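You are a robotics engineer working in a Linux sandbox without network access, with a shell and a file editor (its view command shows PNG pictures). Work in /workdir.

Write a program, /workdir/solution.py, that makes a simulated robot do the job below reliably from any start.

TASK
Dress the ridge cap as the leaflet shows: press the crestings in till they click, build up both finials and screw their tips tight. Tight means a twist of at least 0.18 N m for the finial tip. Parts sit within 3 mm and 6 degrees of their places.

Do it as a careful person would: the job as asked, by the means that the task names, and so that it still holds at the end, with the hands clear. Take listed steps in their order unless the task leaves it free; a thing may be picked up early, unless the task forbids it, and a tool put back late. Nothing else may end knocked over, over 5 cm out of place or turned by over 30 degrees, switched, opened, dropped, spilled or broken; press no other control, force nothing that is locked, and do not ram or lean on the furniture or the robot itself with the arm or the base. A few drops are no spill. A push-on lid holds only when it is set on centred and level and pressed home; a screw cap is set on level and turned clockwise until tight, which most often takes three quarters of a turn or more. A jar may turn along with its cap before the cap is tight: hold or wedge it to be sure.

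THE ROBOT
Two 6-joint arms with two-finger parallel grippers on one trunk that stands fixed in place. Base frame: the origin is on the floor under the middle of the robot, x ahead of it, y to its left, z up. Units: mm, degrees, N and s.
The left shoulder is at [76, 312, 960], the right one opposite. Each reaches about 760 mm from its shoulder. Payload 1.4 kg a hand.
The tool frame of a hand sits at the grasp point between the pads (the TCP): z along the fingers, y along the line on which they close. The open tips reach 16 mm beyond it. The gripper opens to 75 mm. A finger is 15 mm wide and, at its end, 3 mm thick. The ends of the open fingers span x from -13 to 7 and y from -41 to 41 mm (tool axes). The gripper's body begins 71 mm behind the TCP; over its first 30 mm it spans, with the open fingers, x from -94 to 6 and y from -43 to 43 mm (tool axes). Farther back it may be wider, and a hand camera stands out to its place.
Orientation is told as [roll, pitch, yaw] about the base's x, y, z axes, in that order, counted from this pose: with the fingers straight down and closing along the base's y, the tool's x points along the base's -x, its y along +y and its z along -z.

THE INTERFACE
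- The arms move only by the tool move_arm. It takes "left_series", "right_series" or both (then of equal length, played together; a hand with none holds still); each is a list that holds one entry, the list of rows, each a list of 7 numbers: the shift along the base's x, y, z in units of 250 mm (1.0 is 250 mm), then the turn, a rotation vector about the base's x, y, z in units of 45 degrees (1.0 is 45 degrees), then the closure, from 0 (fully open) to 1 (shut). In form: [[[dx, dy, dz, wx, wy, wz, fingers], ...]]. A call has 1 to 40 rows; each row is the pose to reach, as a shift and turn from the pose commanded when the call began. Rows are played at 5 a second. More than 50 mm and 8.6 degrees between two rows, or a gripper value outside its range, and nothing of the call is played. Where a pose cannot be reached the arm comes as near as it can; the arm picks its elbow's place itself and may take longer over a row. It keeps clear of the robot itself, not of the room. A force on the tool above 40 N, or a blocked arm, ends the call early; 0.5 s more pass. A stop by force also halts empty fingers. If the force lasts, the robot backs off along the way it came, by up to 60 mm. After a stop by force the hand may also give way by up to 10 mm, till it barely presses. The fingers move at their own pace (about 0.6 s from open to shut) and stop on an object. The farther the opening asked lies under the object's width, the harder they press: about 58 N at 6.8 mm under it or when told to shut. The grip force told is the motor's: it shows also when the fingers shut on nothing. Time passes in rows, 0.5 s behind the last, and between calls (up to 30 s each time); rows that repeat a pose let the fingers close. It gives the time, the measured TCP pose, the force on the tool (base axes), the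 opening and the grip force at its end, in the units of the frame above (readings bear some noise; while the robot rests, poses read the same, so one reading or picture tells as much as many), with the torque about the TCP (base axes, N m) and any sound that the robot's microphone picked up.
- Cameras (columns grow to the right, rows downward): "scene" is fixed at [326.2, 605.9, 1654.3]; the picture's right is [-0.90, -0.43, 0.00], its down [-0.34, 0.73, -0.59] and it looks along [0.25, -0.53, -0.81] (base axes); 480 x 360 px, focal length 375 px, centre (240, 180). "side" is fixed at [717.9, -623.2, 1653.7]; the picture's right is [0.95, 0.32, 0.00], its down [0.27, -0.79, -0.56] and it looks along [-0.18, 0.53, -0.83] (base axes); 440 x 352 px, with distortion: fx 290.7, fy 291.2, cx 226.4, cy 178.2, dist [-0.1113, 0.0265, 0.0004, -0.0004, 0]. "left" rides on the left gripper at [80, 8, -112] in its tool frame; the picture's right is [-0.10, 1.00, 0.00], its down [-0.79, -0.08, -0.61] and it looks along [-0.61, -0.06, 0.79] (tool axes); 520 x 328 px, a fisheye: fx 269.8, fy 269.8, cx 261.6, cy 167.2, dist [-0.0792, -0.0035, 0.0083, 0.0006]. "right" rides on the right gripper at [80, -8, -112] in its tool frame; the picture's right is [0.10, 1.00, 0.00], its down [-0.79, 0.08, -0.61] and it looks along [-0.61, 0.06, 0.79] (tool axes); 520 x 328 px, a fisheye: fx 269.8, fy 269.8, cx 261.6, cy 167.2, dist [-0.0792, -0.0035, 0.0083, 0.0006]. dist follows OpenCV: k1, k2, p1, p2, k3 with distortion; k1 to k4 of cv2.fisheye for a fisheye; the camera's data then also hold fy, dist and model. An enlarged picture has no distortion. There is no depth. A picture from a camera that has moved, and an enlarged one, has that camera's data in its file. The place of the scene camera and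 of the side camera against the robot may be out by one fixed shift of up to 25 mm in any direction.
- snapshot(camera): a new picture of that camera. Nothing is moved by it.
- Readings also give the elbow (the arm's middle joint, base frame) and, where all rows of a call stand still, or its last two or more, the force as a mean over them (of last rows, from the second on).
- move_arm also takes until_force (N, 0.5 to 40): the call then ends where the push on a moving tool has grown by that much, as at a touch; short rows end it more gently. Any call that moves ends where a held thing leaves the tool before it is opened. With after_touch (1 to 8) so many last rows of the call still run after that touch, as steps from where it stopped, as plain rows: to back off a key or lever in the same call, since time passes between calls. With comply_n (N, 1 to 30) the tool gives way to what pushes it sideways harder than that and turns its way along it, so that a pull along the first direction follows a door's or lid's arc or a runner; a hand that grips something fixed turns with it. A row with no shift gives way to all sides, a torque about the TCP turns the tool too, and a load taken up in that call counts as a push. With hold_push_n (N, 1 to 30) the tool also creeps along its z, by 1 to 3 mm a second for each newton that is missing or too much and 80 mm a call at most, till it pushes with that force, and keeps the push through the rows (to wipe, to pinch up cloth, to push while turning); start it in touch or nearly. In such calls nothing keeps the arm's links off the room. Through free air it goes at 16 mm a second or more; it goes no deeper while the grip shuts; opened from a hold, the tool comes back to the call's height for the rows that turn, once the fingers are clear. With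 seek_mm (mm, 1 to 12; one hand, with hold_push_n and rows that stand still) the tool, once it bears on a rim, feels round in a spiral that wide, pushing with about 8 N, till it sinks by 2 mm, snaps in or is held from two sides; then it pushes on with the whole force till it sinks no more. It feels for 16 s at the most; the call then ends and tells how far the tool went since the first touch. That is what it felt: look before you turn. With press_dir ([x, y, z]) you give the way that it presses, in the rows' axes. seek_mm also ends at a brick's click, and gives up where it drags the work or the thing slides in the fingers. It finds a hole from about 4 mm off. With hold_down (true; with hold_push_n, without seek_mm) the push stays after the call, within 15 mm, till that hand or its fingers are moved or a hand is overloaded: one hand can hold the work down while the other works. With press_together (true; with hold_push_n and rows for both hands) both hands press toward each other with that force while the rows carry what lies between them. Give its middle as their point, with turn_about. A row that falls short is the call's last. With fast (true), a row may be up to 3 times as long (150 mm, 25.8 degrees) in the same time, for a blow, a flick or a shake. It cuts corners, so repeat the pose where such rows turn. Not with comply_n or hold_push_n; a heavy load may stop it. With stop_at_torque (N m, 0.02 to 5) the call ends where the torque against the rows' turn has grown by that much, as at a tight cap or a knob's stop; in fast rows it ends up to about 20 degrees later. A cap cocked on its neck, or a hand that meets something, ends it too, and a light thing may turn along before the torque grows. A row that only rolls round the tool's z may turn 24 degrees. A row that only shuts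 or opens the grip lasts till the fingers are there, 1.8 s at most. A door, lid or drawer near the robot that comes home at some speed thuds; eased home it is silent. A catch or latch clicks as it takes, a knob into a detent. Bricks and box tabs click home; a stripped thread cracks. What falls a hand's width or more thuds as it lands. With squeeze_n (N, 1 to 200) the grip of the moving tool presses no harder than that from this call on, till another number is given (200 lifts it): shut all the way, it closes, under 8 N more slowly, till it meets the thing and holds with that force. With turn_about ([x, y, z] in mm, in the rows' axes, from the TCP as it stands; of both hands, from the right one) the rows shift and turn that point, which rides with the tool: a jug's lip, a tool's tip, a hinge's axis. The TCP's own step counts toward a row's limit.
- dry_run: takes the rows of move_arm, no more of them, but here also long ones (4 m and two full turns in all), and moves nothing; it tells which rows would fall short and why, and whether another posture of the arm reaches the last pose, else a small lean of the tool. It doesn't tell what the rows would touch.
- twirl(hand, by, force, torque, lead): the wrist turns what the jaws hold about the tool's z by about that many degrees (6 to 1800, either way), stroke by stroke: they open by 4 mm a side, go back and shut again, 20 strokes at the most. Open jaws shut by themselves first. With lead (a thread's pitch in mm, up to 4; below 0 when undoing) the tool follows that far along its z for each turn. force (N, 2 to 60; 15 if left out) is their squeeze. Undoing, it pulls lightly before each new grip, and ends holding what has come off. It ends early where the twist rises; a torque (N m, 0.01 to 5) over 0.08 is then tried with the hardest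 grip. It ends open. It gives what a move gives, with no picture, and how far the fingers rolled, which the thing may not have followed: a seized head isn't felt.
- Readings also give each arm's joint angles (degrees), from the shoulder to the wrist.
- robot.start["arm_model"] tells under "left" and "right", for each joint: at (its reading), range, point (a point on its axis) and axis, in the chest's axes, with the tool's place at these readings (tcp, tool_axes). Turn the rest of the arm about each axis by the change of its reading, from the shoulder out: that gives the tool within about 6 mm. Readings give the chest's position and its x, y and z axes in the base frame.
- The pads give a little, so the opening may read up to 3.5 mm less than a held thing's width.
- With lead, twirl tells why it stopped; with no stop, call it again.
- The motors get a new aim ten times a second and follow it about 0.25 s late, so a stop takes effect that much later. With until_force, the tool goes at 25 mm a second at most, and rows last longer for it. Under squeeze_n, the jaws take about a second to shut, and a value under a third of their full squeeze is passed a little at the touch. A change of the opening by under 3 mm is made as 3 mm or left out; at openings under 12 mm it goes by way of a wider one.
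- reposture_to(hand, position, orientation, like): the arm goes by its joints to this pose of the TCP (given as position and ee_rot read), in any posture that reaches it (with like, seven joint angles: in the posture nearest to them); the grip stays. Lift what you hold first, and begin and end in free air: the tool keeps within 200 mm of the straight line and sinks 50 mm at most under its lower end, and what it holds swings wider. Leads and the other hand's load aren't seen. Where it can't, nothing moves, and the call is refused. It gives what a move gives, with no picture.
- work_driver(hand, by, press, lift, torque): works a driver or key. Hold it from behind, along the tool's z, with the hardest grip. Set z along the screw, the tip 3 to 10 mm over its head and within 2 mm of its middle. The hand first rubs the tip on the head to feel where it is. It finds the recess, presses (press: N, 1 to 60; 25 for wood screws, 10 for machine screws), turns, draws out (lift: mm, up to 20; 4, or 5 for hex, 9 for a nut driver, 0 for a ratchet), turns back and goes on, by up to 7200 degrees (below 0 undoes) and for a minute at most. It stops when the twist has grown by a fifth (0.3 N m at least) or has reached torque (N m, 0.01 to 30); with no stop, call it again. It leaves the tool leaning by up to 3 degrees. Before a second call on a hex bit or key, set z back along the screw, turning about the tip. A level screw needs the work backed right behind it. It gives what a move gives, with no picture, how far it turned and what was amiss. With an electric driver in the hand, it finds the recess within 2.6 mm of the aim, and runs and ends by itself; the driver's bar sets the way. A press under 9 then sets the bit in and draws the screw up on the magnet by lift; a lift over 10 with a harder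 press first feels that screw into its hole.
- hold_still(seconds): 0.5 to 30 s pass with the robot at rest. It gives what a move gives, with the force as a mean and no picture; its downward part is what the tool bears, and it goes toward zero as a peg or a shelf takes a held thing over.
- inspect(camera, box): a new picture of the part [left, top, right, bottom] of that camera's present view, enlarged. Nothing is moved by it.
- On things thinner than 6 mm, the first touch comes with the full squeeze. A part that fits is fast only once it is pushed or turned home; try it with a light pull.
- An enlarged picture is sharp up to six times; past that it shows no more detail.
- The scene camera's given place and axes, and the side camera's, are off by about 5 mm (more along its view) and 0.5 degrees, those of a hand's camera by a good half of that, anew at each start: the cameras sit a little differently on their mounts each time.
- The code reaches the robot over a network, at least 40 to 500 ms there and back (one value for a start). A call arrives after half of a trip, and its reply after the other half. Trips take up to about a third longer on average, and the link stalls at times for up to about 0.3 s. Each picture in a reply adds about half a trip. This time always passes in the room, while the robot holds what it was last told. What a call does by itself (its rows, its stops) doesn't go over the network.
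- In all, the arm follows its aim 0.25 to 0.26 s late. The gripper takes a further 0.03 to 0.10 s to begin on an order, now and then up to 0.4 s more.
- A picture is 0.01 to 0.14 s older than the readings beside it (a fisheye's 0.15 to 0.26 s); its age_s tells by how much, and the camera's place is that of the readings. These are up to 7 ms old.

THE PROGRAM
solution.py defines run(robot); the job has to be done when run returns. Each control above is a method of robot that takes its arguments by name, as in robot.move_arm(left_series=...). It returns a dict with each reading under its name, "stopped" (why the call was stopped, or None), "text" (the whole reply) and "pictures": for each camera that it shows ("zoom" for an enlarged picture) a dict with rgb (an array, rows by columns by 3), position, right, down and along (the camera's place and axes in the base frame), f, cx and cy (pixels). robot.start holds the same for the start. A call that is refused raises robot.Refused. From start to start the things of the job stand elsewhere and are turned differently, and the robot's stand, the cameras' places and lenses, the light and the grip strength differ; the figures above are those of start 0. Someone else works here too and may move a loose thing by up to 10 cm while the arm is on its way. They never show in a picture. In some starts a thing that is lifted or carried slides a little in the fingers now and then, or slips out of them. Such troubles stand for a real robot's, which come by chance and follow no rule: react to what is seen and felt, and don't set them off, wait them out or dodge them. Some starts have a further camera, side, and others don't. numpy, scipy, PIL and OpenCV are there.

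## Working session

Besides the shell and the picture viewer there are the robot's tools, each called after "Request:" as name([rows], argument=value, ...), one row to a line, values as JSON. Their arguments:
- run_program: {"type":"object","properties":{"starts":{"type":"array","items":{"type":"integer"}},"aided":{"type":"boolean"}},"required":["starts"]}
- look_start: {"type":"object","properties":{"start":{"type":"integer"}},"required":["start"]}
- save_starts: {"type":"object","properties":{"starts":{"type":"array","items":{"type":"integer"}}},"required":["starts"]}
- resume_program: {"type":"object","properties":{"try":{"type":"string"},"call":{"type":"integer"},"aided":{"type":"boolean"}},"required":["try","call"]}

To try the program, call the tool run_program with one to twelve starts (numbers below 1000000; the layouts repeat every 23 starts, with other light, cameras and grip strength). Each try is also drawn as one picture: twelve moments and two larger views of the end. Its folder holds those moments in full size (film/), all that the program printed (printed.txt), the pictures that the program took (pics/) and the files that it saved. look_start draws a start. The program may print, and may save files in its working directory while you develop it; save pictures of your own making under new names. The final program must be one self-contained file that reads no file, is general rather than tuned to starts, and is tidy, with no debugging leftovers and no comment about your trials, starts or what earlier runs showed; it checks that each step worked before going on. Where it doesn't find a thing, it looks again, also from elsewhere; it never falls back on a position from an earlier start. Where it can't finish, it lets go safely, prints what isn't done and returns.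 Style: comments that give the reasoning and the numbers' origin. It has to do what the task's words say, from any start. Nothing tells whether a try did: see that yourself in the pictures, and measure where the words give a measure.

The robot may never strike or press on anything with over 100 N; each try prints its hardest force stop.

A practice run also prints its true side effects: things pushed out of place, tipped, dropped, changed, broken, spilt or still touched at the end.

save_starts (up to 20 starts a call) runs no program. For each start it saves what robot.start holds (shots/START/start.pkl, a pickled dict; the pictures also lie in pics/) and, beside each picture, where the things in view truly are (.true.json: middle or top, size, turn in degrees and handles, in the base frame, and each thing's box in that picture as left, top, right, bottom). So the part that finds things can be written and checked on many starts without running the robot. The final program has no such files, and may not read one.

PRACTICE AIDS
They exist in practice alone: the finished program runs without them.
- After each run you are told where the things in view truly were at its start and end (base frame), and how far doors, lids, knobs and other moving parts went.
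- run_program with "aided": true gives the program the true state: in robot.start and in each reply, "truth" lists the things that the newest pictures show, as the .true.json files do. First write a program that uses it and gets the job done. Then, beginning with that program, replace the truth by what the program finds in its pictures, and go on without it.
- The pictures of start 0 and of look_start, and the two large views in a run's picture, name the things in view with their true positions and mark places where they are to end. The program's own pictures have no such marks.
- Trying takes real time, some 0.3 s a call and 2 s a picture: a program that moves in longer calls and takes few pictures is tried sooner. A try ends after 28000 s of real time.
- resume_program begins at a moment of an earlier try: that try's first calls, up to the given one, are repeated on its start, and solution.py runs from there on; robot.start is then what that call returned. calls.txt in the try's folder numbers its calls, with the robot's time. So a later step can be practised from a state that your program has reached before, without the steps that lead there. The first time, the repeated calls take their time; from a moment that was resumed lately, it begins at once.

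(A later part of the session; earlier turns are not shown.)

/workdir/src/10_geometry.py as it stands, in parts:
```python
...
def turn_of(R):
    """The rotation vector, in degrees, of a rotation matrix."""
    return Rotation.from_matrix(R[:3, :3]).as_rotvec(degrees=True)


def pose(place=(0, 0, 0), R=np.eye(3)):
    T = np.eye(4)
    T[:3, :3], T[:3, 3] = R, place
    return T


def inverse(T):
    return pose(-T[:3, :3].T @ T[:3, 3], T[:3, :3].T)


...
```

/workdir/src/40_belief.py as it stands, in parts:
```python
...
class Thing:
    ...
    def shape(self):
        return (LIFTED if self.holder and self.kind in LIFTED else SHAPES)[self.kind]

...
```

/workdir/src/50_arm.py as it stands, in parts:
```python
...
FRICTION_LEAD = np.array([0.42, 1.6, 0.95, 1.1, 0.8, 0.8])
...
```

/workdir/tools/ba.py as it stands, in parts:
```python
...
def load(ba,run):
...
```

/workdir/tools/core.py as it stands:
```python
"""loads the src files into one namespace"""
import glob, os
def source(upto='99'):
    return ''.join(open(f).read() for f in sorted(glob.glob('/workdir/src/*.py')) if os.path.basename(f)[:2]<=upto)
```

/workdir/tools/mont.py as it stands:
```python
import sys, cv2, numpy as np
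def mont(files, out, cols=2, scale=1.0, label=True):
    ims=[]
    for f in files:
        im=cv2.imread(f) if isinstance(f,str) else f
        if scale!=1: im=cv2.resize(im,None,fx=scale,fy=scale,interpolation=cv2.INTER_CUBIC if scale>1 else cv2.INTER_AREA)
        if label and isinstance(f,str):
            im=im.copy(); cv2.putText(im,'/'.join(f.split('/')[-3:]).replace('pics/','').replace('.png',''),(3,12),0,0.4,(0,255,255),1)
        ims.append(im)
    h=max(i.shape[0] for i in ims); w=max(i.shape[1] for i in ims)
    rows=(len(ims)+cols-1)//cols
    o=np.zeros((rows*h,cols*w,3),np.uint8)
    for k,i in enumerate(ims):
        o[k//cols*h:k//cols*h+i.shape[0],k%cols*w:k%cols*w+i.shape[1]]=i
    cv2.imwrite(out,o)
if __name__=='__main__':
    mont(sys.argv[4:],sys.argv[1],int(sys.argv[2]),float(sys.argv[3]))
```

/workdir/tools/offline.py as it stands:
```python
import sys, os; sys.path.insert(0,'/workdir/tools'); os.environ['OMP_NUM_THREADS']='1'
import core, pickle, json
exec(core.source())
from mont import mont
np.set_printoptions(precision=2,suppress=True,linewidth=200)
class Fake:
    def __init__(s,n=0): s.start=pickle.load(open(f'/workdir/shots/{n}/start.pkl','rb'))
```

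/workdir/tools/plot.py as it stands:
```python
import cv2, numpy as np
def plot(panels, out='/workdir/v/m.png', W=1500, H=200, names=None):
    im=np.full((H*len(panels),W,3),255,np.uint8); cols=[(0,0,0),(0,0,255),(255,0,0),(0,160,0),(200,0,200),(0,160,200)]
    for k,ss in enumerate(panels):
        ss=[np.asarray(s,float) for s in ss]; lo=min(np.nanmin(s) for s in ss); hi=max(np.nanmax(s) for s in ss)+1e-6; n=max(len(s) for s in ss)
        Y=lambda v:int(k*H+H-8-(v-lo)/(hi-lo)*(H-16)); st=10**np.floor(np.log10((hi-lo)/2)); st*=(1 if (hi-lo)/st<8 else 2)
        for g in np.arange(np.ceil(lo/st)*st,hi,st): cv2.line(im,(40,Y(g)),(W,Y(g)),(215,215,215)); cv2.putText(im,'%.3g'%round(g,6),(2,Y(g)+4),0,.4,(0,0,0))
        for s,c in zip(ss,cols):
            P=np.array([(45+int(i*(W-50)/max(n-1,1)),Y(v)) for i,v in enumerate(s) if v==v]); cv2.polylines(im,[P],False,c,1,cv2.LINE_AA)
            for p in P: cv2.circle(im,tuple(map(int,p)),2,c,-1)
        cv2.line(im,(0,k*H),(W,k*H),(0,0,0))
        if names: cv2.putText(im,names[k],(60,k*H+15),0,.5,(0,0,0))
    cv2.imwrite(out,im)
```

```bash
cd /workdir && ls runs/034_start1/o02{13,14,15}* runs/034_start1/o082[123]* runs/034_start2/o007[234]* runs/034_start2/o075[678]* runs/034_start2/o10{19,20,21}* 2>/dev/null; python3 - <<'E'
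import sys; sys.path.insert(0,'tools')
from mont import mont
import cv2
def im(f,w=620):
    i=cv2.imread(f); i=cv2.resize(i,None,fx=400/i.shape[0],fy=400/i.shape[0],interpolation=cv2.INTER_AREA); cv2.putText(i,f[5:],(3,12),0,.45,(0,255,255)); return i
import numpy as np
rows=[np.hstack([im('runs/034_start%d/o%04d.jpg'%(s,n)) for n in (a,a+1)]) for s,a in ((1,214),(1,822),(2,73),(2,757),(2,1020),(1,763))]
mont(rows,'v/m.png',2)
E
grep -h "^\[\(214\|215\|822\|823\) " runs/034_start1/log.txt | grep -v MOVED| cut -c1-250;  grep -h "^\[\(73\|74\|757\|758\|1020\|1021\) " runs/034_start2/log.txt | grep -v MOVED| cut -c1-250
```

```text
runs/034_start1/o0214.jpg
runs/034_start1/o0215.jpg
runs/034_start1/o0822.jpg
runs/034_start1/o0823.jpg
runs/034_start2/o0073.jpg
runs/034_start2/o0074.jpg
runs/034_start2/o0757.jpg
runs/034_start2/o0758.jpg
runs/034_start2/o1020.jpg
runs/034_start2/o1021.jpg
[214 227s]   fit l [214] d [-1.31 -3.14  1.74] [-0.28 -0.37 -0.23] ridge:0.75/203 hood:0.95/41 pedestal:0.67/34 globe:0.89/13 tip:0.83/10 ring:0.83/44 lily:0.44/81 ring:0.85/83 hood:0.95/23 lily:0.47/117 clover:0.33/52 clover:0.73/168
[214 227s]   fit l [214] d [-0.08 -0.33  0.  ] [ 0.    0.01 -0.03] clover:0.39/53
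[215 228s]   fit l [215] d [0.   0.01 0.01] [-0. -0.  0.] ridge:0.29/213 hood:0.31/16 lily:0.26/167 ring:0.00/28 lily:0.17/230 clover:0.07/400
[215 228s] TROUBLE the clover isn't where it was
[215 228s] CHECKPOINT trouble215 215
[822 926s]   fit r [822] d [ 0.35 -0.33 -0.73] [-0.06  0.06 -0.01] ridge:0.58/66 hood:0.93/11 pedestal:0.56/21 ring:0.75/47 globe:0.43/49 hood:0.51/29 lily:0.75/45 pedestal:0.66/190 tip:0.72/124 washer:0.91/28 collar:0.53/9 washer:0.87/7
[822 926s]   fit r [822] d [-0.17 -0.14 -0.23] [ 0.02  0.01 -0.01] globe:0.57/50
[823 927s]   fit r [823] d [-0.01  0.    0.  ] [-0.  0. -0.] pedestal:0.25/210 washer:0.26/122
[823 927s] TROUBLE the washer isn't where it was
[823 927s] CHECKPOINT trouble823 823
[73 80s]   fit l [73] d [-2.97  2.    1.76] [-0.29 -0.11  0.2 ] ridge:0.37/133 globe:0.31/26 pedestal:0.54/37 collar:0.60/33 ring:0.44/36 ring:0.51/58 clover:0.19/174 hood:0.22/18 tip:0.32/16 clover:0.39/122 lily:0.38/145
[73 80s]   fit l [73] d [-0.15  0.01 -0.  ] [-0.    0.    0.02] globe:0.63/28
[73 80s]   fit l [73] d [ 0.11 -0.58  0.08] [-0.01  0.01 -0.03] ring:0.55/49
[73 80s]   fit l [73] d [-0.02 -0.18  0.04] [-0.    0.01 -0.01] clover:0.39/176
[73 80s]   fit l [73] d [ 0.15 -0.49  0.04] [-0.    0.   -0.02] clover:0.53/127
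[73 80s]   fit l [73] d [-0.07 -0.03  0.03] [-0.    0.01 -0.  ] lily:0.38/145
[74 81s]   fit l [74] d [ 0.01 -0.07  0.02] [-0.  0. -0.] ridge:0.33/132 pedestal:0.37/103 ring:0.32/50 clover:0.11/172 lily:0.20/337
[74 81s] TROUBLE the lily isn't where it was
[74 81s] CHECKPOINT trouble74 74
[757 874s]   fit r [757] d [-0.41  3.07 -1.22] [0.2  0.23 0.24] pedestal:0.72/48 washer:0.92/76 tip:0.85/61
[758 875s]   fit r [758] d [-0.01  0.    0.01] [-0.  0. -0.] washer:0.11/273
[758 875s] TROUBLE the washer isn't where it was
[758 875s] CHECKPOINT trouble758 758
[1020 1279s]   fit l [1020] d [-0.48 -0.92  1.03] [ 0.1   0.03 -0.14] collar:0.93/32 tip:0.79/117 globe:0.92/82 hood:0.93/74
[1021 1280s]   fit l [1021] d [-0.01 -0.01 -0.02] [-0.02  0.   -0.  ] collar:0.24/36 globe:0.27/261
[1021 1280s] TROUBLE the globe isn't where it was
[1021 1280s] CHECKPOINT trouble1021 1021
```

View /workdir/v/m.png

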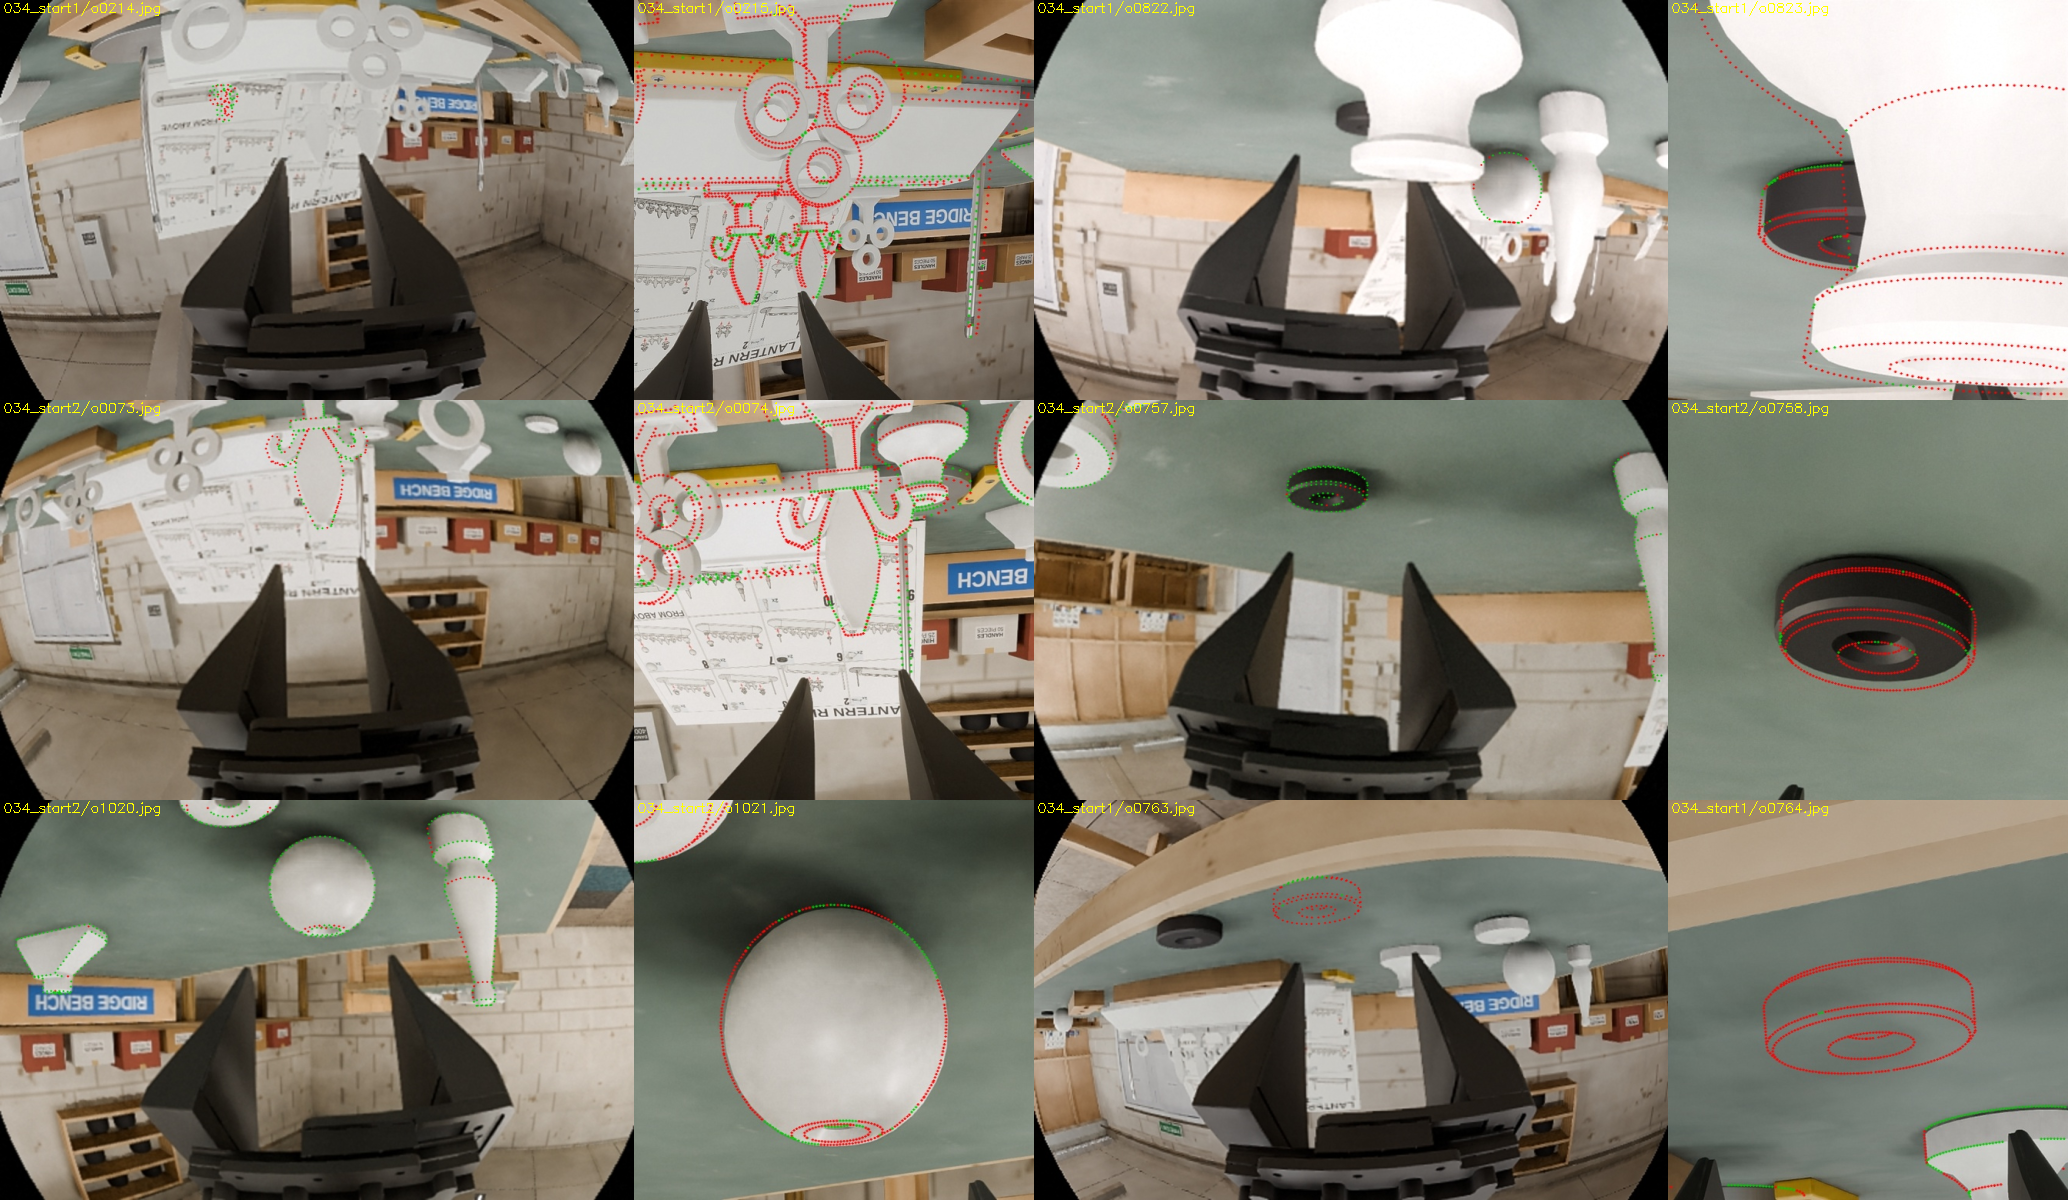

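```bash
cd /workdir && cat > /tmp/t.py <<'E'
exec(open('/workdir/tools/offline.py').read())
def P(p):
    U,_,V=np.linalg.svd(np.column_stack([p[k] for k in ("right","down","along")])); return pose(p['position'],U@V)
for run in ('027_start0','034_start1','034_start2'):
    L=pickle.load(open(f'runs/{run}/looks.pkl','rb')); wide=None; D=[]
    for r in L:
        for n,p in r['views']:
            if p.get('model')=='fisheye': wide=(n,p)
            elif wide and n==wide[0]+1:
                E=inverse(P(wide[1]))@P(p); D.append((n,np.linalg.norm(E[:3,3]),np.linalg.norm(turn_of(E)),wide[1].get('age_s',0),p.get('age_s',0)))
    D=np.array(sorted(set(D))); print(run,len(D),np.percentile(D[:,1],[50,90,99,100]),np.percentile(D[:,2],[50,90,99,100]),D[:,3:].mean(0))
    print([tuple(d.round(2)) for d in D if int(d[0]) in (215,823,74,758,1021)])
E
python3 /tmp/t.py; sed -n '753,760p;1016,1022p' runs/034_start2/calls.txt;  sed -n '818,824p' runs/034_start1/calls.txt; sed -n '700,712p' runs/027_start0/calls.txt
```

```text
027_start0 120 [0.   0.1  0.3  0.33] [0.01 0.01 0.03 0.04] [0.19 0.19]
[]
034_start1 191 [0.   0.1  0.62 0.88] [0.   0.01 0.12 0.2 ] [0.21 0.21]
[(np.float64(74.0), np.float64(0.1), np.float64(0.0), np.float64(0.2), np.float64(0.19)), (np.float64(215.0), np.float64(0.75), np.float64(0.2), np.float64(0.22), np.float64(0.22)), (np.float64(823.0), np.float64(0.33), np.float64(0.11), np.float64(0.19), np.float64(0.2)), (np.float64(1021.0), np.float64(0.0), np.float64(0.0), np.float64(0.2), np.float64(0.2))]
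034_start2 171 [0.   0.14 0.35 1.73] [0.01 0.02 0.1  0.11] [0.2 0.2]
[(np.float64(74.0), np.float64(0.0), np.float64(0.0), np.float64(0.22), np.float64(0.22)), (np.float64(215.0), np.float64(0.0), np.float64(0.0), np.float64(0.18), np.float64(0.18)), (np.float64(758.0), np.float64(0.0), np.float64(0.02), np.float64(0.18), np.float64(0.18)), (np.float64(1021.0), np.float64(0.1), np.float64(0.06), np.float64(0.21), np.float64(0.21))]
753 852.0 s inspect
754 857.5 s move_arm
755 865.7 s move_arm
756 866.7 s move_arm
757 866.9 s snapshot
758 867.2 s inspect
759 868.4 s move_arm
760 871.4 s move_arm
1016 1183.0 s inspect
1017 1187.7 s move_arm
1018 1195.6 s move_arm
1019 1196.6 s move_arm
1020 1196.8 s snapshot
1021 1197.1 s inspect
1022 1199.8 s move_arm
818 870.0 s inspect
819 875.4 s move_arm
820 882.5 s move_arm
821 883.5 s move_arm
822 883.5 s snapshot
823 884.0 s inspect
824 885.1 s move_arm
700 901.8 s snapshot
701 902.5 s inspect
702 907.3 s move_arm
703 916.0 s move_arm
704 917.1 s move_arm
705 917.3 s snapshot
706 918.0 s inspect
707 920.2 s move_arm
708 921.4 s move_arm
709 921.6 s snapshot
710 922.2 s inspect
711 923.5 s move_arm
712 924.6 s move_arm
```

```bash
cd /workdir && cat > /tmp/t.py <<'E'
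exec(open('/workdir/tools/offline.py').read())
for run,ns in (('034_start2',(755,756,1018,1019,71,72)),('034_start1',(820,821,212,213))):
    M=pickle.load(open(f'runs/{run}/moves.pkl','rb')); L=pickle.load(open(f'runs/{run}/looks.pkl','rb'))
    for m in M:
        if m['n'] in ns:
            print(m['n'],m['by'],'aim-q',m['aims'][-1]-m['q'],'dq',m['q']-m['q0'] if m['by']=='rest' else (m['path'][-1]-m['path'][-2], 'err',m['path'][-1]-m['q']))
            if m['by']=='rest':
                r=[r for r in L if r['views'][0][0]==m['n']+1][0]; print('     at picture',r['q']-m['q'])
E
python3 /tmp/t.py
```

```text
71 follow aim-q [ 0.15  0.94 -0.95 -1.6   1.1  -1.27] dq (array([ 0.,  0., -0.,  0.,  0.,  0.]), 'err', array([-0.41, -0.17, -0.16, -0.46,  0.05, -0.37]))
72 rest aim-q [ 0.12 -0.22  0.19 -0.05  0.09  0.09] dq [-0.04  0.01  0.08 -0.22 -0.01 -0.05]
     at picture [-0.03  0.07 -0.05  0.03  0.09 -0.04]
755 follow aim-q [ 0.55 -0.52 -0.35 -2.82  1.43  0.86] dq (array([-0.,  0., -0.,  0.,  0.,  0.]), 'err', array([ 0.01, -0.68,  2.12, -0.16,  1.32, -0.62]))
756 rest aim-q [ 0.35 -1.4  -0.38 -1.06  0.31  0.7 ] dq [-0.2  -0.08 -0.37  0.13 -0.87 -0.02]
     at picture [-0.03  0.12 -0.38  0.07 -0.06  0.04]
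1018 follow aim-q [ 0.72  1.02  0.66 -2.61  2.64  0.34] dq (array([-0.  ,  1.69,  0.8 , -2.48, -0.  , -0.  ]), 'err', array([ 0.52, -0.  ,  0.33, -0.1 ,  2.39, -1.  ]))
1019 rest aim-q [ 0.35 -0.42 -0.56 -0.82  0.16  0.37] dq [-0.31  0.05 -0.05 -0.27 -0.66  0.08]
     at picture [ 0.05  0.11 -0.14  0.16 -0.06  0.07]
212 follow aim-q [ 0.23 -3.3   7.41 -5.24  3.22 -1.67] dq (array([ 0.,  0., -0.,  0.,  0.,  0.]), 'err', array([ 0.07, -3.91,  8.73, -5.52,  2.03, -0.83]))
213 rest aim-q [-0.12 -3.14  7.26 -3.88  0.63  0.1 ] dq [-0.28  2.28 -7.    3.21 -0.2  -0.34]
     at picture [-0.02  0.61 -1.07  0.82  0.06  0.06]
820 follow aim-q [ 0.65  1.31 -0.56  1.45 -0.77 -1.99] dq (array([ 0.  ,  2.34,  0.24, -2.58,  0.  ,  0.  ]), 'err', array([ 0.62, -0.35, -0.75,  1.68,  0.62, -0.55]))
821 rest aim-q [ 0.04 -0.17 -1.12  1.67 -0.61 -0.78] dq [-0.26 -0.24  0.17 -0.57 -0.07  0.14]
     at picture [ 0.    0.17 -0.26  0.09  0.02 -0.04]
```

```bash
cd /workdir && cat > /tmp/t.py <<'E'
exec(open('/workdir/tools/offline.py').read())
from plot import plot
panels=[];names=[]
for run in ('027_start0','034_start1','034_start2'):
  M=pickle.load(open(f'runs/{run}/moves.pkl','rb'))
  for an in ('left','right'):
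    S=[[] for j in range(6)]; ns=[]
    for m in M:
        if m['arm']==an and m['by']=='follow' and m['free'] and m['done']:
            P=np.vstack([m['q0'],m['path']]); way=np.zeros(6); at=P[0]
            for q in P[1:]:
                mv=np.abs(q-at)>.04; way=np.where(mv,np.sign(q-at),way); at=np.where(mv,q,at)
            d=m['aims'][-1]-m['q']-way*FRICTION_LEAD; ns.append(m['n'])
            for j in range(6): S[j].append(np.clip(d[j],-4,4))
    panels.append([np.convolve(s,np.ones(5)/5,'same') for s in S]); names.append(run+an+' '+str(ns[::len(ns)//10]))
    print(run,an,'stops',[(m['n'],m['by']) for m in M if m['arm']==an and not m['done']])
plot(panels,names=names,H=170)
E
python3 /tmp/t.py; W=200 ./E 034 "EXTRA" 40 | grep -v "heard': 'snap'}"
```

```text
027_start0 left stops []
027_start0 right stops []
034_start1 left stops [(193, 'press'), (194, 'press'), (195, 'press'), (247, 'follow'), (363, 'follow')]
034_start1 right stops [(1384, 'follow')]
034_start2 left stops []
034_start2 right stops [(306, 'press'), (1451, 'follow')]
== runs/034_start1
[193 202s] EXTRA {'stopped in row 6 (left hand)': 'the arm was blocked; the commanded pose is now the measured one'}
[194 204s] EXTRA {'stopped in row 7 (left hand)': 'the arm was blocked; the commanded pose is now the measured one'}
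[195 206s] EXTRA {'stopped in row 7 (left hand)': 'the arm was blocked; the commanded pose is now the measured one'}
[247 258s] EXTRA {'left hand out of reach, approached as far as the arm can': 'row 1 (row 1: the arm is stretched; short by 5 mm and 1 degrees)'}
[363 384s] EXTRA {'stopped in row 2 (left hand)': 'the held thing left the tool; the commanded pose is now the measured one'}
[1384 1961s] EXTRA {'right hand out of reach, approached as far as the arm can': "row 10 (row 10: the arm can't take that pose from this posture; short by 8 mm and 0 degrees)"}
== runs/034_start2
[306 339s] EXTRA {'heard': 'snap', 'stopped in row 7 (right hand)': 'the arm was blocked; the commanded pose is now the measured one'}
[1217 1541s] EXTRA {'heard': 'thud'}
[1428 1948s] EXTRA {'heard': 'thud'}
[1451 2098s] EXTRA {'stopped in row 11 (right hand)': 'the torque grew by the amount asked; the commanded pose is now the measured one'}
```

View /workdir/v/m.png

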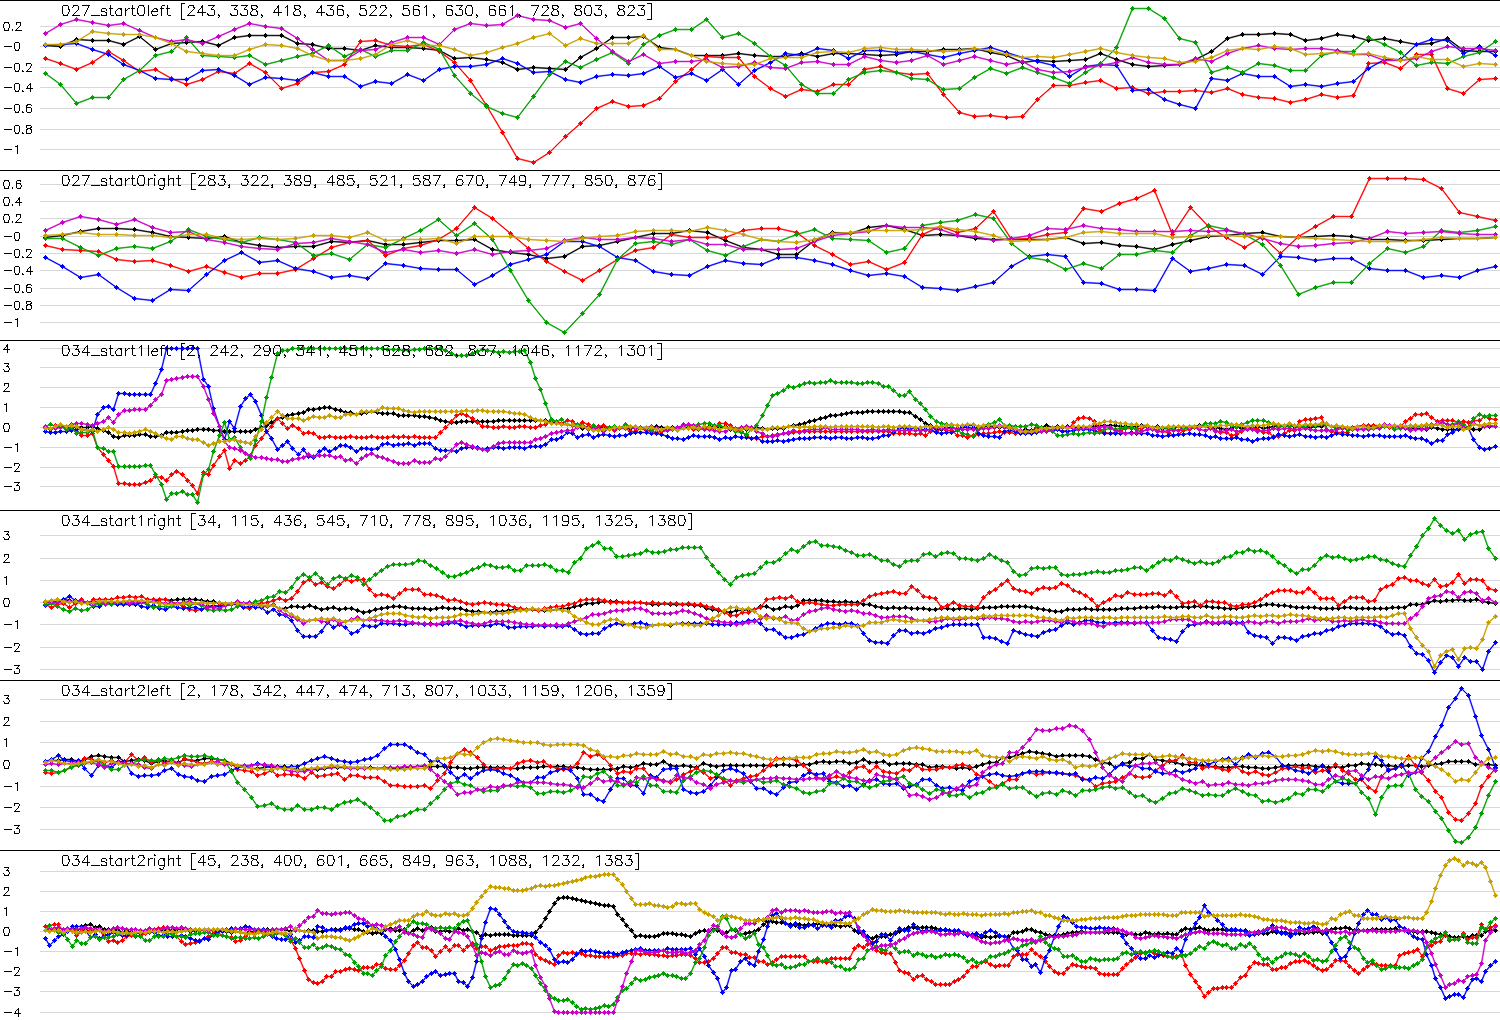

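```bash
cd /workdir && cat > /tmp/t.py <<'E'
exec(open('/workdir/tools/offline.py').read())
for run in ('026_start0','027_start0','034_start1','034_start2'):
  M=pickle.load(open(f'runs/{run}/moves.pkl','rb')); s=''; last=0
  for m in M:
    if m['by']=='press':
        if m['n']!=last+1: s+='\n  %s %s n%d J3 %.0f:'%(m['held'],m['arm'],m['n'],m['q0'][2])
        last=m['n']; s+=' '+('ok' if m['done'] else 'BLK')+' dq%.1f'%np.abs(m['q']-m['q0']).max()
  print(run,s)
E
python3 /tmp/t.py; W=230 ./E 034_start1 "^\[(1[6-9][0-9]|20[0-9]) .*(TAKEN|LINED|ENTER|PRESS|INHAND|TROUBLE|EXTRA)"; W=230 ./E 034_start1 "^\[(2[3-9][0-9]|3[0-9][0-9]) .*(TAKEN|LINED|ENTER|PRESS|INHAND|TROUBLE|EXTRA)"
```

```text
== runs/034_start1
[173 179s] TAKEN w 20.3 in-hand off [ 0.22 0.93 -0.04] [-0.08 -0.33 -0. ] [534, 6, 822] yaw -99 tilt 0 z [784, 859] err [-9.15 -4.59 0.29]
[186 192s] LINED clover off [ 0.49 -0.2 19.32] [-0.63 -0.72 0.49] F [0.8, -1.2, -0.6] w 20.3 J3 54 [669, 25, 834] yaw -90 tilt 1 z [796, 871] err [-9.34 -5.95 -1.48]
[189 196s] EXTRA {'heard': 'snap'}
[189 196s] ENTER clover off [ 0.18 1.62 -0.72] [ 0.3 -0.11 -0.3 ] F [0.9, -1.3, 3.2] w 20.3 J3 55 [669, 25, 816] yaw -90 tilt 0 z [778, 853] err [-10.79 -6. -3.51]
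[193 202s] EXTRA {'stopped in row 6 (left hand)': 'the arm was blocked; the commanded pose is now the measured one'}
[194 204s] EXTRA {'stopped in row 7 (left hand)': 'the arm was blocked; the commanded pose is now the measured one'}
[195 206s] EXTRA {'stopped in row 7 (left hand)': 'the arm was blocked; the commanded pose is now the measured one'}
[195 206s] TROUBLE the clover doesn't click
== runs/034_start1
[247 258s] EXTRA {'left hand out of reach, approached as far as the arm can': 'row 1 (row 1: the arm is stretched; short by 5 mm and 1 degrees)'}
[265 273s] TAKEN w 19.8 in-hand off [-3.18 2.12 -4.32] [-1.65 3.25 -4.59] [504, -88, 836] yaw -70 tilt 1 z [798, 873] err [-8.73 -4.27 0.73]
[315 332s] INHAND clover [ 0.17 -0.13 -0.17] [ 0.11 0.05 -0.07] q 0.34 w 19.4 [678, 26, 843] yaw -91 tilt 12 z [804, 881] err [-12.39 -5.66 -2.92]
[326 344s] LINED clover off [-1.3 -6.29 26.63] [-3.08 1.57 -0.12] F [2.9, -0.3, 0.3] w 19.4 J3 64 [678, 25, 843] yaw -91 tilt 13 z [805, 881] err [-13.55 -5.98 -3.27]
[340 360s] INHAND clover [-0.1 -0.03 -0.03] [-0.01 -0.02 -0.05] q 0.34 w 19.4 [678, 22, 844] yaw -91 tilt 14 z [806, 882] err [-13.58 -5.84 -2.97]
[347 367s] INHAND clover [-0.03 -0.03 0.01] [ 0.06 0.12 -0.02] q 0.35 w 19.4 [678, 22, 843] yaw -92 tilt 15 z [805, 881] err [-13.37 -5.84 -2.63]
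[361 381s] INHAND clover [ 0.17 -0.08 -0.11] [0.17 0.13 0.05] q 0.34 w 19.2 [678, 21, 843] yaw -92 tilt 16 z [805, 881] err [-13.11 -5.03 -3.31]
[363 384s] EXTRA {'stopped in row 2 (left hand)': 'the held thing left the tool; the commanded pose is now the measured one'}
[368 387s] INHAND clover [ 0.08 0.02 -0.25] [ 0.03 0.06 -0.04] q 0.15 w 0 [670, 25, 816] yaw -90 tilt 0 z [778, 853] err [-13.08 -5.76 14.78]
[368 387s] TROUBLE the clover isn't in the handTraceback (most recent call last):
  File "/tmp/t.py", line 3, in <module>
    M=pickle.load(open(f'runs/{run}/moves.pkl','rb')); s=''; last=0
                  ~~~~^^^^^^^^^^^^^^^^^^^^^^^^^^^^^^
FileNotFoundError: [Errno 2] No such file or directory: 'runs/026_start0/moves.pkl'
```

```bash
cd /workdir && sed -i "s/'026_start0',//" /tmp/t.py && python3 /tmp/t.py; W=230 ./E 034_start1 "^\[(10[0-8][0-9]) .*(PLAN|TAKEN|LINED|ENTER|PRESS|INHAND|TROUBLE|EXTRA|settle|MOVED)" 40
```

```text
027_start0 
  clover left n275 J3 60: ok dq2.5
  clover right n330 J3 58: ok dq2.4
  ring left n368 J3 64: ok dq4.0 ok dq3.6
  ring right n410 J3 76: ok dq2.1
034_start1 
  lily right n108 J3 56: ok dq1.7
  lily right n150 J3 63: ok dq2.8
  clover left n191 J3 55: ok dq2.7 ok dq0.3 BLK dq3.5 BLK dq5.9 BLK dq0.4
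  ring left n503 J3 60: ok dq0.7 ok dq2.0
  ring right n591 J3 80: ok dq3.0
034_start2 
  lily right n245 J3 62: ok dq0.8 ok dq3.0
  clover right n305 J3 58: ok dq2.1 BLK dq0.4
  ring left n380 J3 61: ok dq0.8
  ring right n431 J3 79: ok dq2.0
== runs/034_start1
[1000 1202s] MOVED lily cresting [670. -76. 825.] -> [670. -26. 825.] yaw -90 tilt 0
[1000 1202s] MOVED lily cresting [670. -26. 825.] -> [670. -76. 825.] yaw -90 tilt 0
[1001 1204s] MOVED lily cresting [670. -76. 825.] -> [670. -26. 825.] yaw -90 tilt 0
[1001 1204s] MOVED lily cresting [670. -26. 825.] -> [670. -76. 825.] yaw -90 tilt 0
[1002 1205s] MOVED lily cresting [670. -76. 825.] -> [670. -26. 825.] yaw -90 tilt 0
[1002 1205s] MOVED lily cresting [670. -26. 825.] -> [670. -76. 825.] yaw -90 tilt 0
[1003 1205s] MOVED lily cresting [670. -76. 825.] -> [670. -26. 825.] yaw -90 tilt 0
[1003 1205s] MOVED lily cresting [670. -26. 825.] -> [670. -76. 825.] yaw -90 tilt 0
[1004 1207s] MOVED lily cresting [670. -76. 825.] -> [670. -26. 825.] yaw -90 tilt 0
[1004 1207s] MOVED lily cresting [670. -26. 825.] -> [670. -76. 825.] yaw -90 tilt 0
[1005 1210s] MOVED lily cresting [670. -76. 825.] -> [670. -26. 825.] yaw -90 tilt 0
[1005 1210s] MOVED lily cresting [670. -26. 825.] -> [670. -76. 825.] yaw -90 tilt 0
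[1005 1213s] PLAN globe 1 left 0.53 lean 52.5 [571.08 374.12 740.47] bearings 10 -20
[1006 1218s] MOVED lily cresting [670. -76. 825.] -> [670. -26. 825.] yaw -90 tilt 0
[1006 1218s] MOVED lily cresting [670. -26. 825.] -> [670. -76. 825.] yaw -90 tilt 0
[1007 1219s] MOVED lily cresting [670. -76. 825.] -> [670. -26. 825.] yaw -90 tilt 0
[1007 1219s] MOVED lily cresting [670. -26. 825.] -> [670. -76. 825.] yaw -90 tilt 0
[1008 1219s] MOVED lily cresting [670. -76. 825.] -> [670. -26. 825.] yaw -90 tilt 0
[1008 1219s] MOVED lily cresting [670. -26. 825.] -> [670. -76. 825.] yaw -90 tilt 0
[1009 1220s] MOVED lily cresting [670. -76. 825.] -> [670. -26. 825.] yaw -90 tilt 0
[1009 1220s] MOVED lily cresting [670. -26. 825.] -> [670. -76. 825.] yaw -90 tilt 0
[1010 1222s] MOVED lily cresting [670. -76. 825.] -> [670. -26. 825.] yaw -90 tilt 0
[1010 1222s] MOVED lily cresting [670. -26. 825.] -> [670. -76. 825.] yaw -90 tilt 0
[1011 1223s] MOVED lily cresting [670. -76. 825.] -> [670. -26. 825.] yaw -90 tilt 0
[1011 1223s] MOVED lily cresting [670. -26. 825.] -> [670. -76. 825.] yaw -90 tilt 0
[1012 1223s] MOVED lily cresting [670. -76. 825.] -> [670. -26. 825.] yaw -90 tilt 0
[1012 1223s] MOVED lily cresting [670. -26. 825.] -> [670. -76. 825.] yaw -90 tilt 0
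[1013 1224s] MOVED lily cresting [670. -76. 825.] -> [670. -26. 825.] yaw -90 tilt 0
[1013 1224s] MOVED lily cresting [670. -26. 825.] -> [670. -76. 825.] yaw -90 tilt 0
[1014 1225s] MOVED lily cresting [670. -76. 825.] -> [670. -26. 825.] yaw -90 tilt 0
[1014 1225s] MOVED lily cresting [670. -26. 825.] -> [670. -76. 825.] yaw -90 tilt 0
[1015 1226s] MOVED lily cresting [670. -76. 825.] -> [670. -26. 825.] yaw -90 tilt 0
[1015 1226s] MOVED lily cresting [670. -26. 825.] -> [670. -76. 825.] yaw -90 tilt 0
[1016 1227s] MOVED lily cresting [670. -76. 825.] -> [670. -26. 825.] yaw -90 tilt 0
[1016 1227s] MOVED lily cresting [670. -26. 825.] -> [670. -76. 825.] yaw -90 tilt 0
[1017 1227s] MOVED lily cresting [670. -76. 825.] -> [670. -26. 825.] yaw -90 tilt 0
[1017 1227s] MOVED lily cresting [670. -26. 825.] -> [670. -76. 825.] yaw -90 tilt 0
[1018 1228s] MOVED lily cresting [670. -76. 825.] -> [670. -26. 825.] yaw -90 tilt 0
[1018 1228s] MOVED lily cresting [670. -26. 825.] -> [670. -76. 825.] yaw -90 tilt 0
[1018 1228s] settle [-0.35 -1.66 -3.18 -0.11 0.44 -0.3 ] -> [ 1.27 -0.24 -0.53 0.19 -0.07 0.07] tries 5 J3 114
```

```bash
cd /workdir && for s in 1 2; do grep -v "MOVED \(lily\|clover\|ring\)" runs/034_start$s/log.txt > /tmp/l && mv /tmp/l runs/034_start$s/log.txt; done; W=170 ./E 034_start1 "^\[(10[0-2][0-9]|104[5-9]|105[0-6]) .*(PLAN|TAKEN|LINED|ENTER|PRESS|INHAND|TROUBLE|EXTRA|settle|MOVED)" 30; python3 - <<'E'
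import pickle,numpy as np
np.set_printoptions(precision=2,suppress=True,linewidth=200)
for run,ns in (('034_start1',list(range(1023,1026))+list(range(1053,1057))+list(range(1082,1086))),('034_start2',list(range(467,472))+list(range(1051,1055)))):
  for m in pickle.load(open(f'/workdir/runs/{run}/moves.pkl','rb')):
    if m['n'] in ns: print(m['n'],m['by'],m['w'],m['F'],m['t'])
E
W=170 ./E 034_start2 "^\[(4[4-7][0-9]|10[3-5][0-9]) .*(PLAN|TAKEN|LINED|ENTER|PRESS|INHAND|TROUBLE|EXTRA|settle|MOVED)" 30
```

```text
== runs/034_start1
[1005 1213s] PLAN globe 1 left 0.53 lean 52.5 [571.08 374.12 740.47] bearings 10 -20
[1018 1228s] settle [-0.35 -1.66 -3.18 -0.11 0.44 -0.3 ] -> [ 1.27 -0.24 -0.53 0.19 -0.07 0.07] tries 5 J3 114
[1023 1232s] settle [ 1.15 0.1 -5.59 0.13 -0.11 0.12] -> [ 0.69 -0.17 -0.38 0.26 0.24 0.06] tries 2 J3 114
[1025 1237s] TROUBLE the globe isn't in the hand
[1026 1238s] MOVED finial globe [581. 378. 806.] -> [581. 378. 762.] yaw 124 tilt 0
[1050 1273s] settle [-0.59 -1.98 -3.23 0.01 0.17 -0.23] -> [-0.94 -0.55 -0.85 -0.02 0.27 -0.13] tries 5 J3 111
[1054 1277s] settle [-1.35 0.84 -5.75 -0.03 0.25 0.06] -> [-0.63 -0.76 -0.53 -0.35 0.14 -0.38] tries 1 J3 111
[1056 1281s] TROUBLE the globe isn't in the hand
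1023 follow 62.1 [-1.2, 0.6, 0.4] 1117.7
1024 grip 42.4 [0.3, 0.5, 0.9] 1119.4
1025 follow 42.4 [-1.3, 0.3, -1.5] 1121.4
1054 follow 61.9 [-0.2, 0.8, 1.3] 1156.9
1055 grip 42.4 [-1.1, 0.2, 1.1] 1158.1
1056 follow 42.4 [-0.1, 0.1, -2.0] 1160.1
1083 follow 61.9 [-0.9, 0.3, 0.9] 1192.9
1084 grip 42.6 [-0.9, 0.7, 0.2] 1194.6
1085 follow 42.6 [-1.1, 0.1, -0.9] 1196.6
467 follow 50.0 [3.2, -0.7, -0.2] 520.0
468 follow 50.0 [2.3, 0.0, -0.1] 521.1
469 follow 50.0 [-3.8, -0.4, 1.3] 522.2
470 grip 0.0 [-3.9, -0.1, 0.4] 523.6
471 follow 0.0 [0.3, 0.3, -1.3] 525.7
1051 follow 62.1 [-2.6, 0.2, 0.8] 1236.8
1052 follow 62.1 [-1.5, 1.5, -0.6] 1237.8
1053 grip 42.3 [0.3, 0.0, 0.0] 1239.8
1054 follow 42.3 [0.3, 0.3, -2.2] 1241.9
== runs/034_start2
[456 496s] settle [ -2.15 1.81 -12.62 -0.77 1.62 0.04] -> [ 4.08 0.06 3.77 -0.63 1.76 -1.13] tries 10 J3 51
[469 508s] settle [ 9.4 -0.66 0.42 -0.92 1.52 4.29] -> [ 4.14 0.86 6.11 -0.32 0.67 -0.78] tries 10 J3 49
[470 509s] MOVED end hood [765. 297. 767.] -> [819. 297. 767.] yaw 48 tilt 0
[471 511s] TROUBLE the hood isn't in the hand
[1032 1300s] PLAN globe 1 left 0.99 lean 52.5 [553.2 350.78 739.94] bearings 60 -21
[1047 1315s] settle [-3.23 -1.04 -0.57 1.72 0.41 0.04] -> [-0.16 0.66 0.88 0.95 0.05 -0.35] tries 7 J3 89
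[1052 1318s] settle [ 0.42 1.08 -3.43 1.1 -0.02 -0.53] -> [ 0.68 0.29 0.9 -0.48 -0.04 -0.75] tries 2 J3 88
[1054 1322s] TROUBLE the globe isn't in the hand
[1055 1323s] MOVED finial globe [551. 354. 805.] -> [511. 348. 762.] yaw 72 tilt 94
[1055 1323s] MOVED finial tip [486. 364. 779.] -> [452. 361. 779.] yaw -147 tilt 0
[1056 1324s] MOVED finial globe [511. 348. 762.] -> [523. 345. 762.] yaw 61 tilt 65
```

```bash
cd /workdir && W=130 ./E 034_start1 "MOVED (weather|end)" 12;  W=150 ./E 034_start2 "MOVED (weather|end|finial ped)|ENTER|LOWER|SCREW" 200 | awk -F'[][ ]' '$2>680' | head -50
```

```text
== runs/034_start1
[761 841s] MOVED weather washer [450. 264. 744.] -> [425. 188. 744.] yaw 90 tilt 0
[872 985s] MOVED weather washer [ 550. -427. 744.] -> [ 553. -430. 745.] yaw -95 tilt 1
== runs/034_start2
[690 776s] ENTER hood off [ 2.21 -0.44 162.02] [ 0.36 -0.26 -0.15] F [0.3, 1.5, 2.1] w 30.8 J3 86 [669, -243, 939] yaw -89 tilt 1 z [912, 967] err [-6
[695 788s] LOWER hood off [ 1.43 0.01 -0.98] [-0.39 -0.41 -0.13] F [0.3, 0.6, 0.3] w 30.8 J3 95 [670, -242, 775] yaw -89 tilt 0 z [748, 803] err [-7.1
[746 851s] ENTER washer off [ 1.56 0.85 95.16] [ 1.27 -0.68 0.18] F [0.9, -0.2, 0.9] w 32 J3 44 [669, 128, 902] yaw 111 tilt 1 z [898, 907] err [ 0.17
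[747 856s] LOWER washer off [-1.72 1.46 -5.48] [ 0.97 -0.31 -0.15] F [0.5, 0.8, 1.2] w 32 J3 58 [671, 127, 803] yaw 111 tilt 1 z [798, 807] err [-2.91
[896 1055s] ENTER washer off [ 0.33 1.15 106.82] [ 0.54 -0.48 -0.22] F [1.5, 0.9, 2.3] w 31.6 J3 61 [669, -228, 915] yaw -57 tilt 1 z [910, 919] err [
[898 1064s] LOWER washer off [0.45 2.45 3.36] [ 0.25 -0.42 -0.3 ] F [-3.9, -0.2, 5.5] w 31.5 J3 72 [671, -228, 813] yaw -56 tilt 1 z [808, 817] err [-
[944 1142s] ENTER pedestal off [-0.11 -0.81 93.23] [ 0.33 -0.12 -0.01] F [1.3, -0.5, 1.4] w 23 J3 63 [669, 128, 921] yaw 137 tilt 2 z [902, 940] err [
[946 1150s] LOWER pedestal off [-0.72 -1.79 2.41] [-0.19 0.02 -0.03] F [3.3, -2, -1] w 23 J3 73 [670, 128, 830] yaw 137 tilt 2 z [811, 849] err [ 0.8 
[1009 1245s] ENTER pedestal off [-1.04 -0.17 89.48] [-0.87 0.03 -0.06] F [-3.2, 0.4, -1.2] w 24.5 J3 60 [669, -229, 920] yaw -69 tilt 1 z [901, 938] e
[1010 1254s] LOWER pedestal off [ 0.55 1.01 -2.12] [-0.36 0.08 -0.03] F [-0.5, -0.9, 1.5] w 24.5 J3 74 [671, -229, 828] yaw -68 tilt 1 z [810, 847] er
[1138 1417s] ENTER globe off [-0.1 1.76 64.02] [ 0.03 -0.24 -0.15] F [0.5, -0.2, 1.3] w 45.6 J3 67 [671, -228, 934] yaw -84 tilt 2 z [911, 957] err [-
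[1139 1424s] LOWER globe off [-0.47 1.04 -1.84] [-0.65 -0.18 0.02] F [-2.1, -0.7, 1.7] w 45.6 J3 75 [671, -227, 868] yaw -84 tilt 2 z [846, 891] err [
[1213 1530s] ENTER collar off [ 1.14 1.82 14.75] [ 0.72 -0.35 0.14] F [1.5, 0.1, 1.1] w 31.3 J3 45 [668, 128, 911] yaw 43 tilt 1 z [904, 917] err [ 1.
[1215 1535s] LOWER collar off [ 1.65 1.85 -9.6 ] [ 0.81 -0.43 0.08] F [-0.8, -0.2, -0.1] w 31.3 J3 50 [668, 128, 886] yaw 43 tilt 0 z [880, 893] err [
[1289 1627s] ENTER collar off [-0.72 1.17 21.06] [0.67 0.04 0.21] F [4.7, 0.4, 0.9] w 30.8 J3 64 [669, -227, 916] yaw -65 tilt 2 z [909, 923] err [-2.
[1290 1633s] LOWER collar off [ 0.16 2.01 -1.43] [ 0.49 -0.04 0.09] F [-0.5, 0.5, 2.7] w 30.8 J3 67 [671, -228, 896] yaw -65 tilt 2 z [889, 903] err [
[1354 1746s] ENTER tip off [-1.31 0.39 7.52] [ 0.02 -0.11 -0.16] F [-1.7, 0.9, 1.7] w 25 J3 41 [669, 128, 949] yaw -167 tilt 0 z [909, 988] err [-0.02
[1356 1757s] LOWER tip off [0.19 2.02 6.54] [ 0.02 -0.11 -0.07] F [-2, 0.6, 7.5] w 25 J3 43 [669, 128, 949] yaw -167 tilt 0 z [909, 988] err [-1.63 -5
[1367 1802s] MOVED weather washer [671. 127. 752.] -> [694. 133. 760.] yaw 108 tilt 4
[1367 1802s] MOVED finial pedestal [671. 128. 774.] -> [693. 134. 782.] yaw 133 tilt 4
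[1367 1802s] MOVED end hood [ 670. -242. 775.] -> [ 671. -237. 778.] yaw -93 tilt 4
[1367 1802s] MOVED weather washer [ 671. -227. 806.] -> [ 669. -222. 809.] yaw -58 tilt 4
[1367 1802s] MOVED finial pedestal [ 671. -229. 828.] -> [ 668. -223. 831.] yaw -71 tilt 4
[1371 1817s] MOVED weather washer [694. 133. 760.] -> [699. 136. 761.] yaw 107 tilt 4
[1371 1817s] MOVED finial pedestal [693. 134. 782.] -> [698. 136. 782.] yaw 132 tilt 4
[1372 1825s] MOVED weather washer [699. 136. 761.] -> [704. 136. 761.] yaw 106 tilt 4
[1372 1825s] MOVED finial pedestal [698. 136. 782.] -> [702. 137. 782.] yaw 131 tilt 4
[1372 1825s] MOVED end hood [ 671. -237. 778.] -> [ 667. -233. 778.] yaw -95 tilt 4
[1372 1825s] MOVED weather washer [ 669. -222. 809.] -> [ 666. -218. 809.] yaw -60 tilt 4
[1372 1825s] MOVED finial pedestal [ 668. -223. 831.] -> [ 665. -219. 831.] yaw -73 tilt 4
[1373 1831s] MOVED weather washer [704. 136. 761.] -> [711. 137. 761.] yaw 104 tilt 4
[1373 1831s] MOVED finial pedestal [702. 137. 782.] -> [710. 137. 783.] yaw 129 tilt 4
[1377 1843s] MOVED weather washer [711. 137. 761.] -> [716. 137. 761.] yaw 103 tilt 4
[1377 1843s] MOVED finial pedestal [710. 137. 783.] -> [714. 138. 783.] yaw 128 tilt 4
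[1377 1843s] MOVED end hood [ 667. -233. 778.] -> [ 663. -230. 778.] yaw -97 tilt 4
[1377 1843s] MOVED weather washer [ 666. -218. 809.] -> [ 663. -215. 809.] yaw -63 tilt 4
[1377 1843s] MOVED finial pedestal [ 665. -219. 831.] -> [ 662. -216. 831.] yaw -76 tilt 4
[1377 1843s] SCREWED h 5.2 [703, 136, 957] yaw 84 tilt 4 z [917, 998] err [-33.53 -13.79 -11.31]
[1424 1926s] ENTER tip off [1.54 0.98 8.41] [ 0.1 -0.49 -0.39] F [3.8, 0.7, 0.9] w 25.3 J3 64 
[1426 1938s] LOWER tip off [-1.03 3.29 3.68] [0.74 0.05 0.06] F [4.1, -1.1, 2.5] w 25.3 J3 65 
[1429 1966s] MOVED weather washer [716. 137. 761.] -> [712. 134. 761.] yaw 105 tilt 4
[1429 1966s] MOVED finial pedestal [714. 138. 783.] -> [711. 134. 782.] yaw 130 tilt 4
[1429 1966s] MOVED end hood [ 663. -230. 778.] -> [ 673. -235. 778.] yaw -95 tilt 4
[1429 1966s] MOVED weather washer [ 663. -215. 809.] -> [ 672. -220. 809.] yaw -61 tilt 4
[1429 1966s] MOVED finial pedestal [ 662. -216. 831.] -> [ 670. -221. 831.] yaw -74 tilt 4
[1436 1978s] MOVED weather washer [ 672. -220. 809.] -> [ 676. -222. 810.] yaw -60 tilt 3
[1436 1978s] MOVED finial pedestal [ 670. -221. 831.] -> [ 674. -223. 832.] yaw -73 tilt 3
[1437 1998s] MOVED end hood [ 673. -235. 778.] -> [ 678. -237. 780.] yaw -94 tilt 3
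[1438 2001s] MOVED finial pedestal [711. 134. 782.] -> [707. 133. 782.] yaw 131 tilt 4
```

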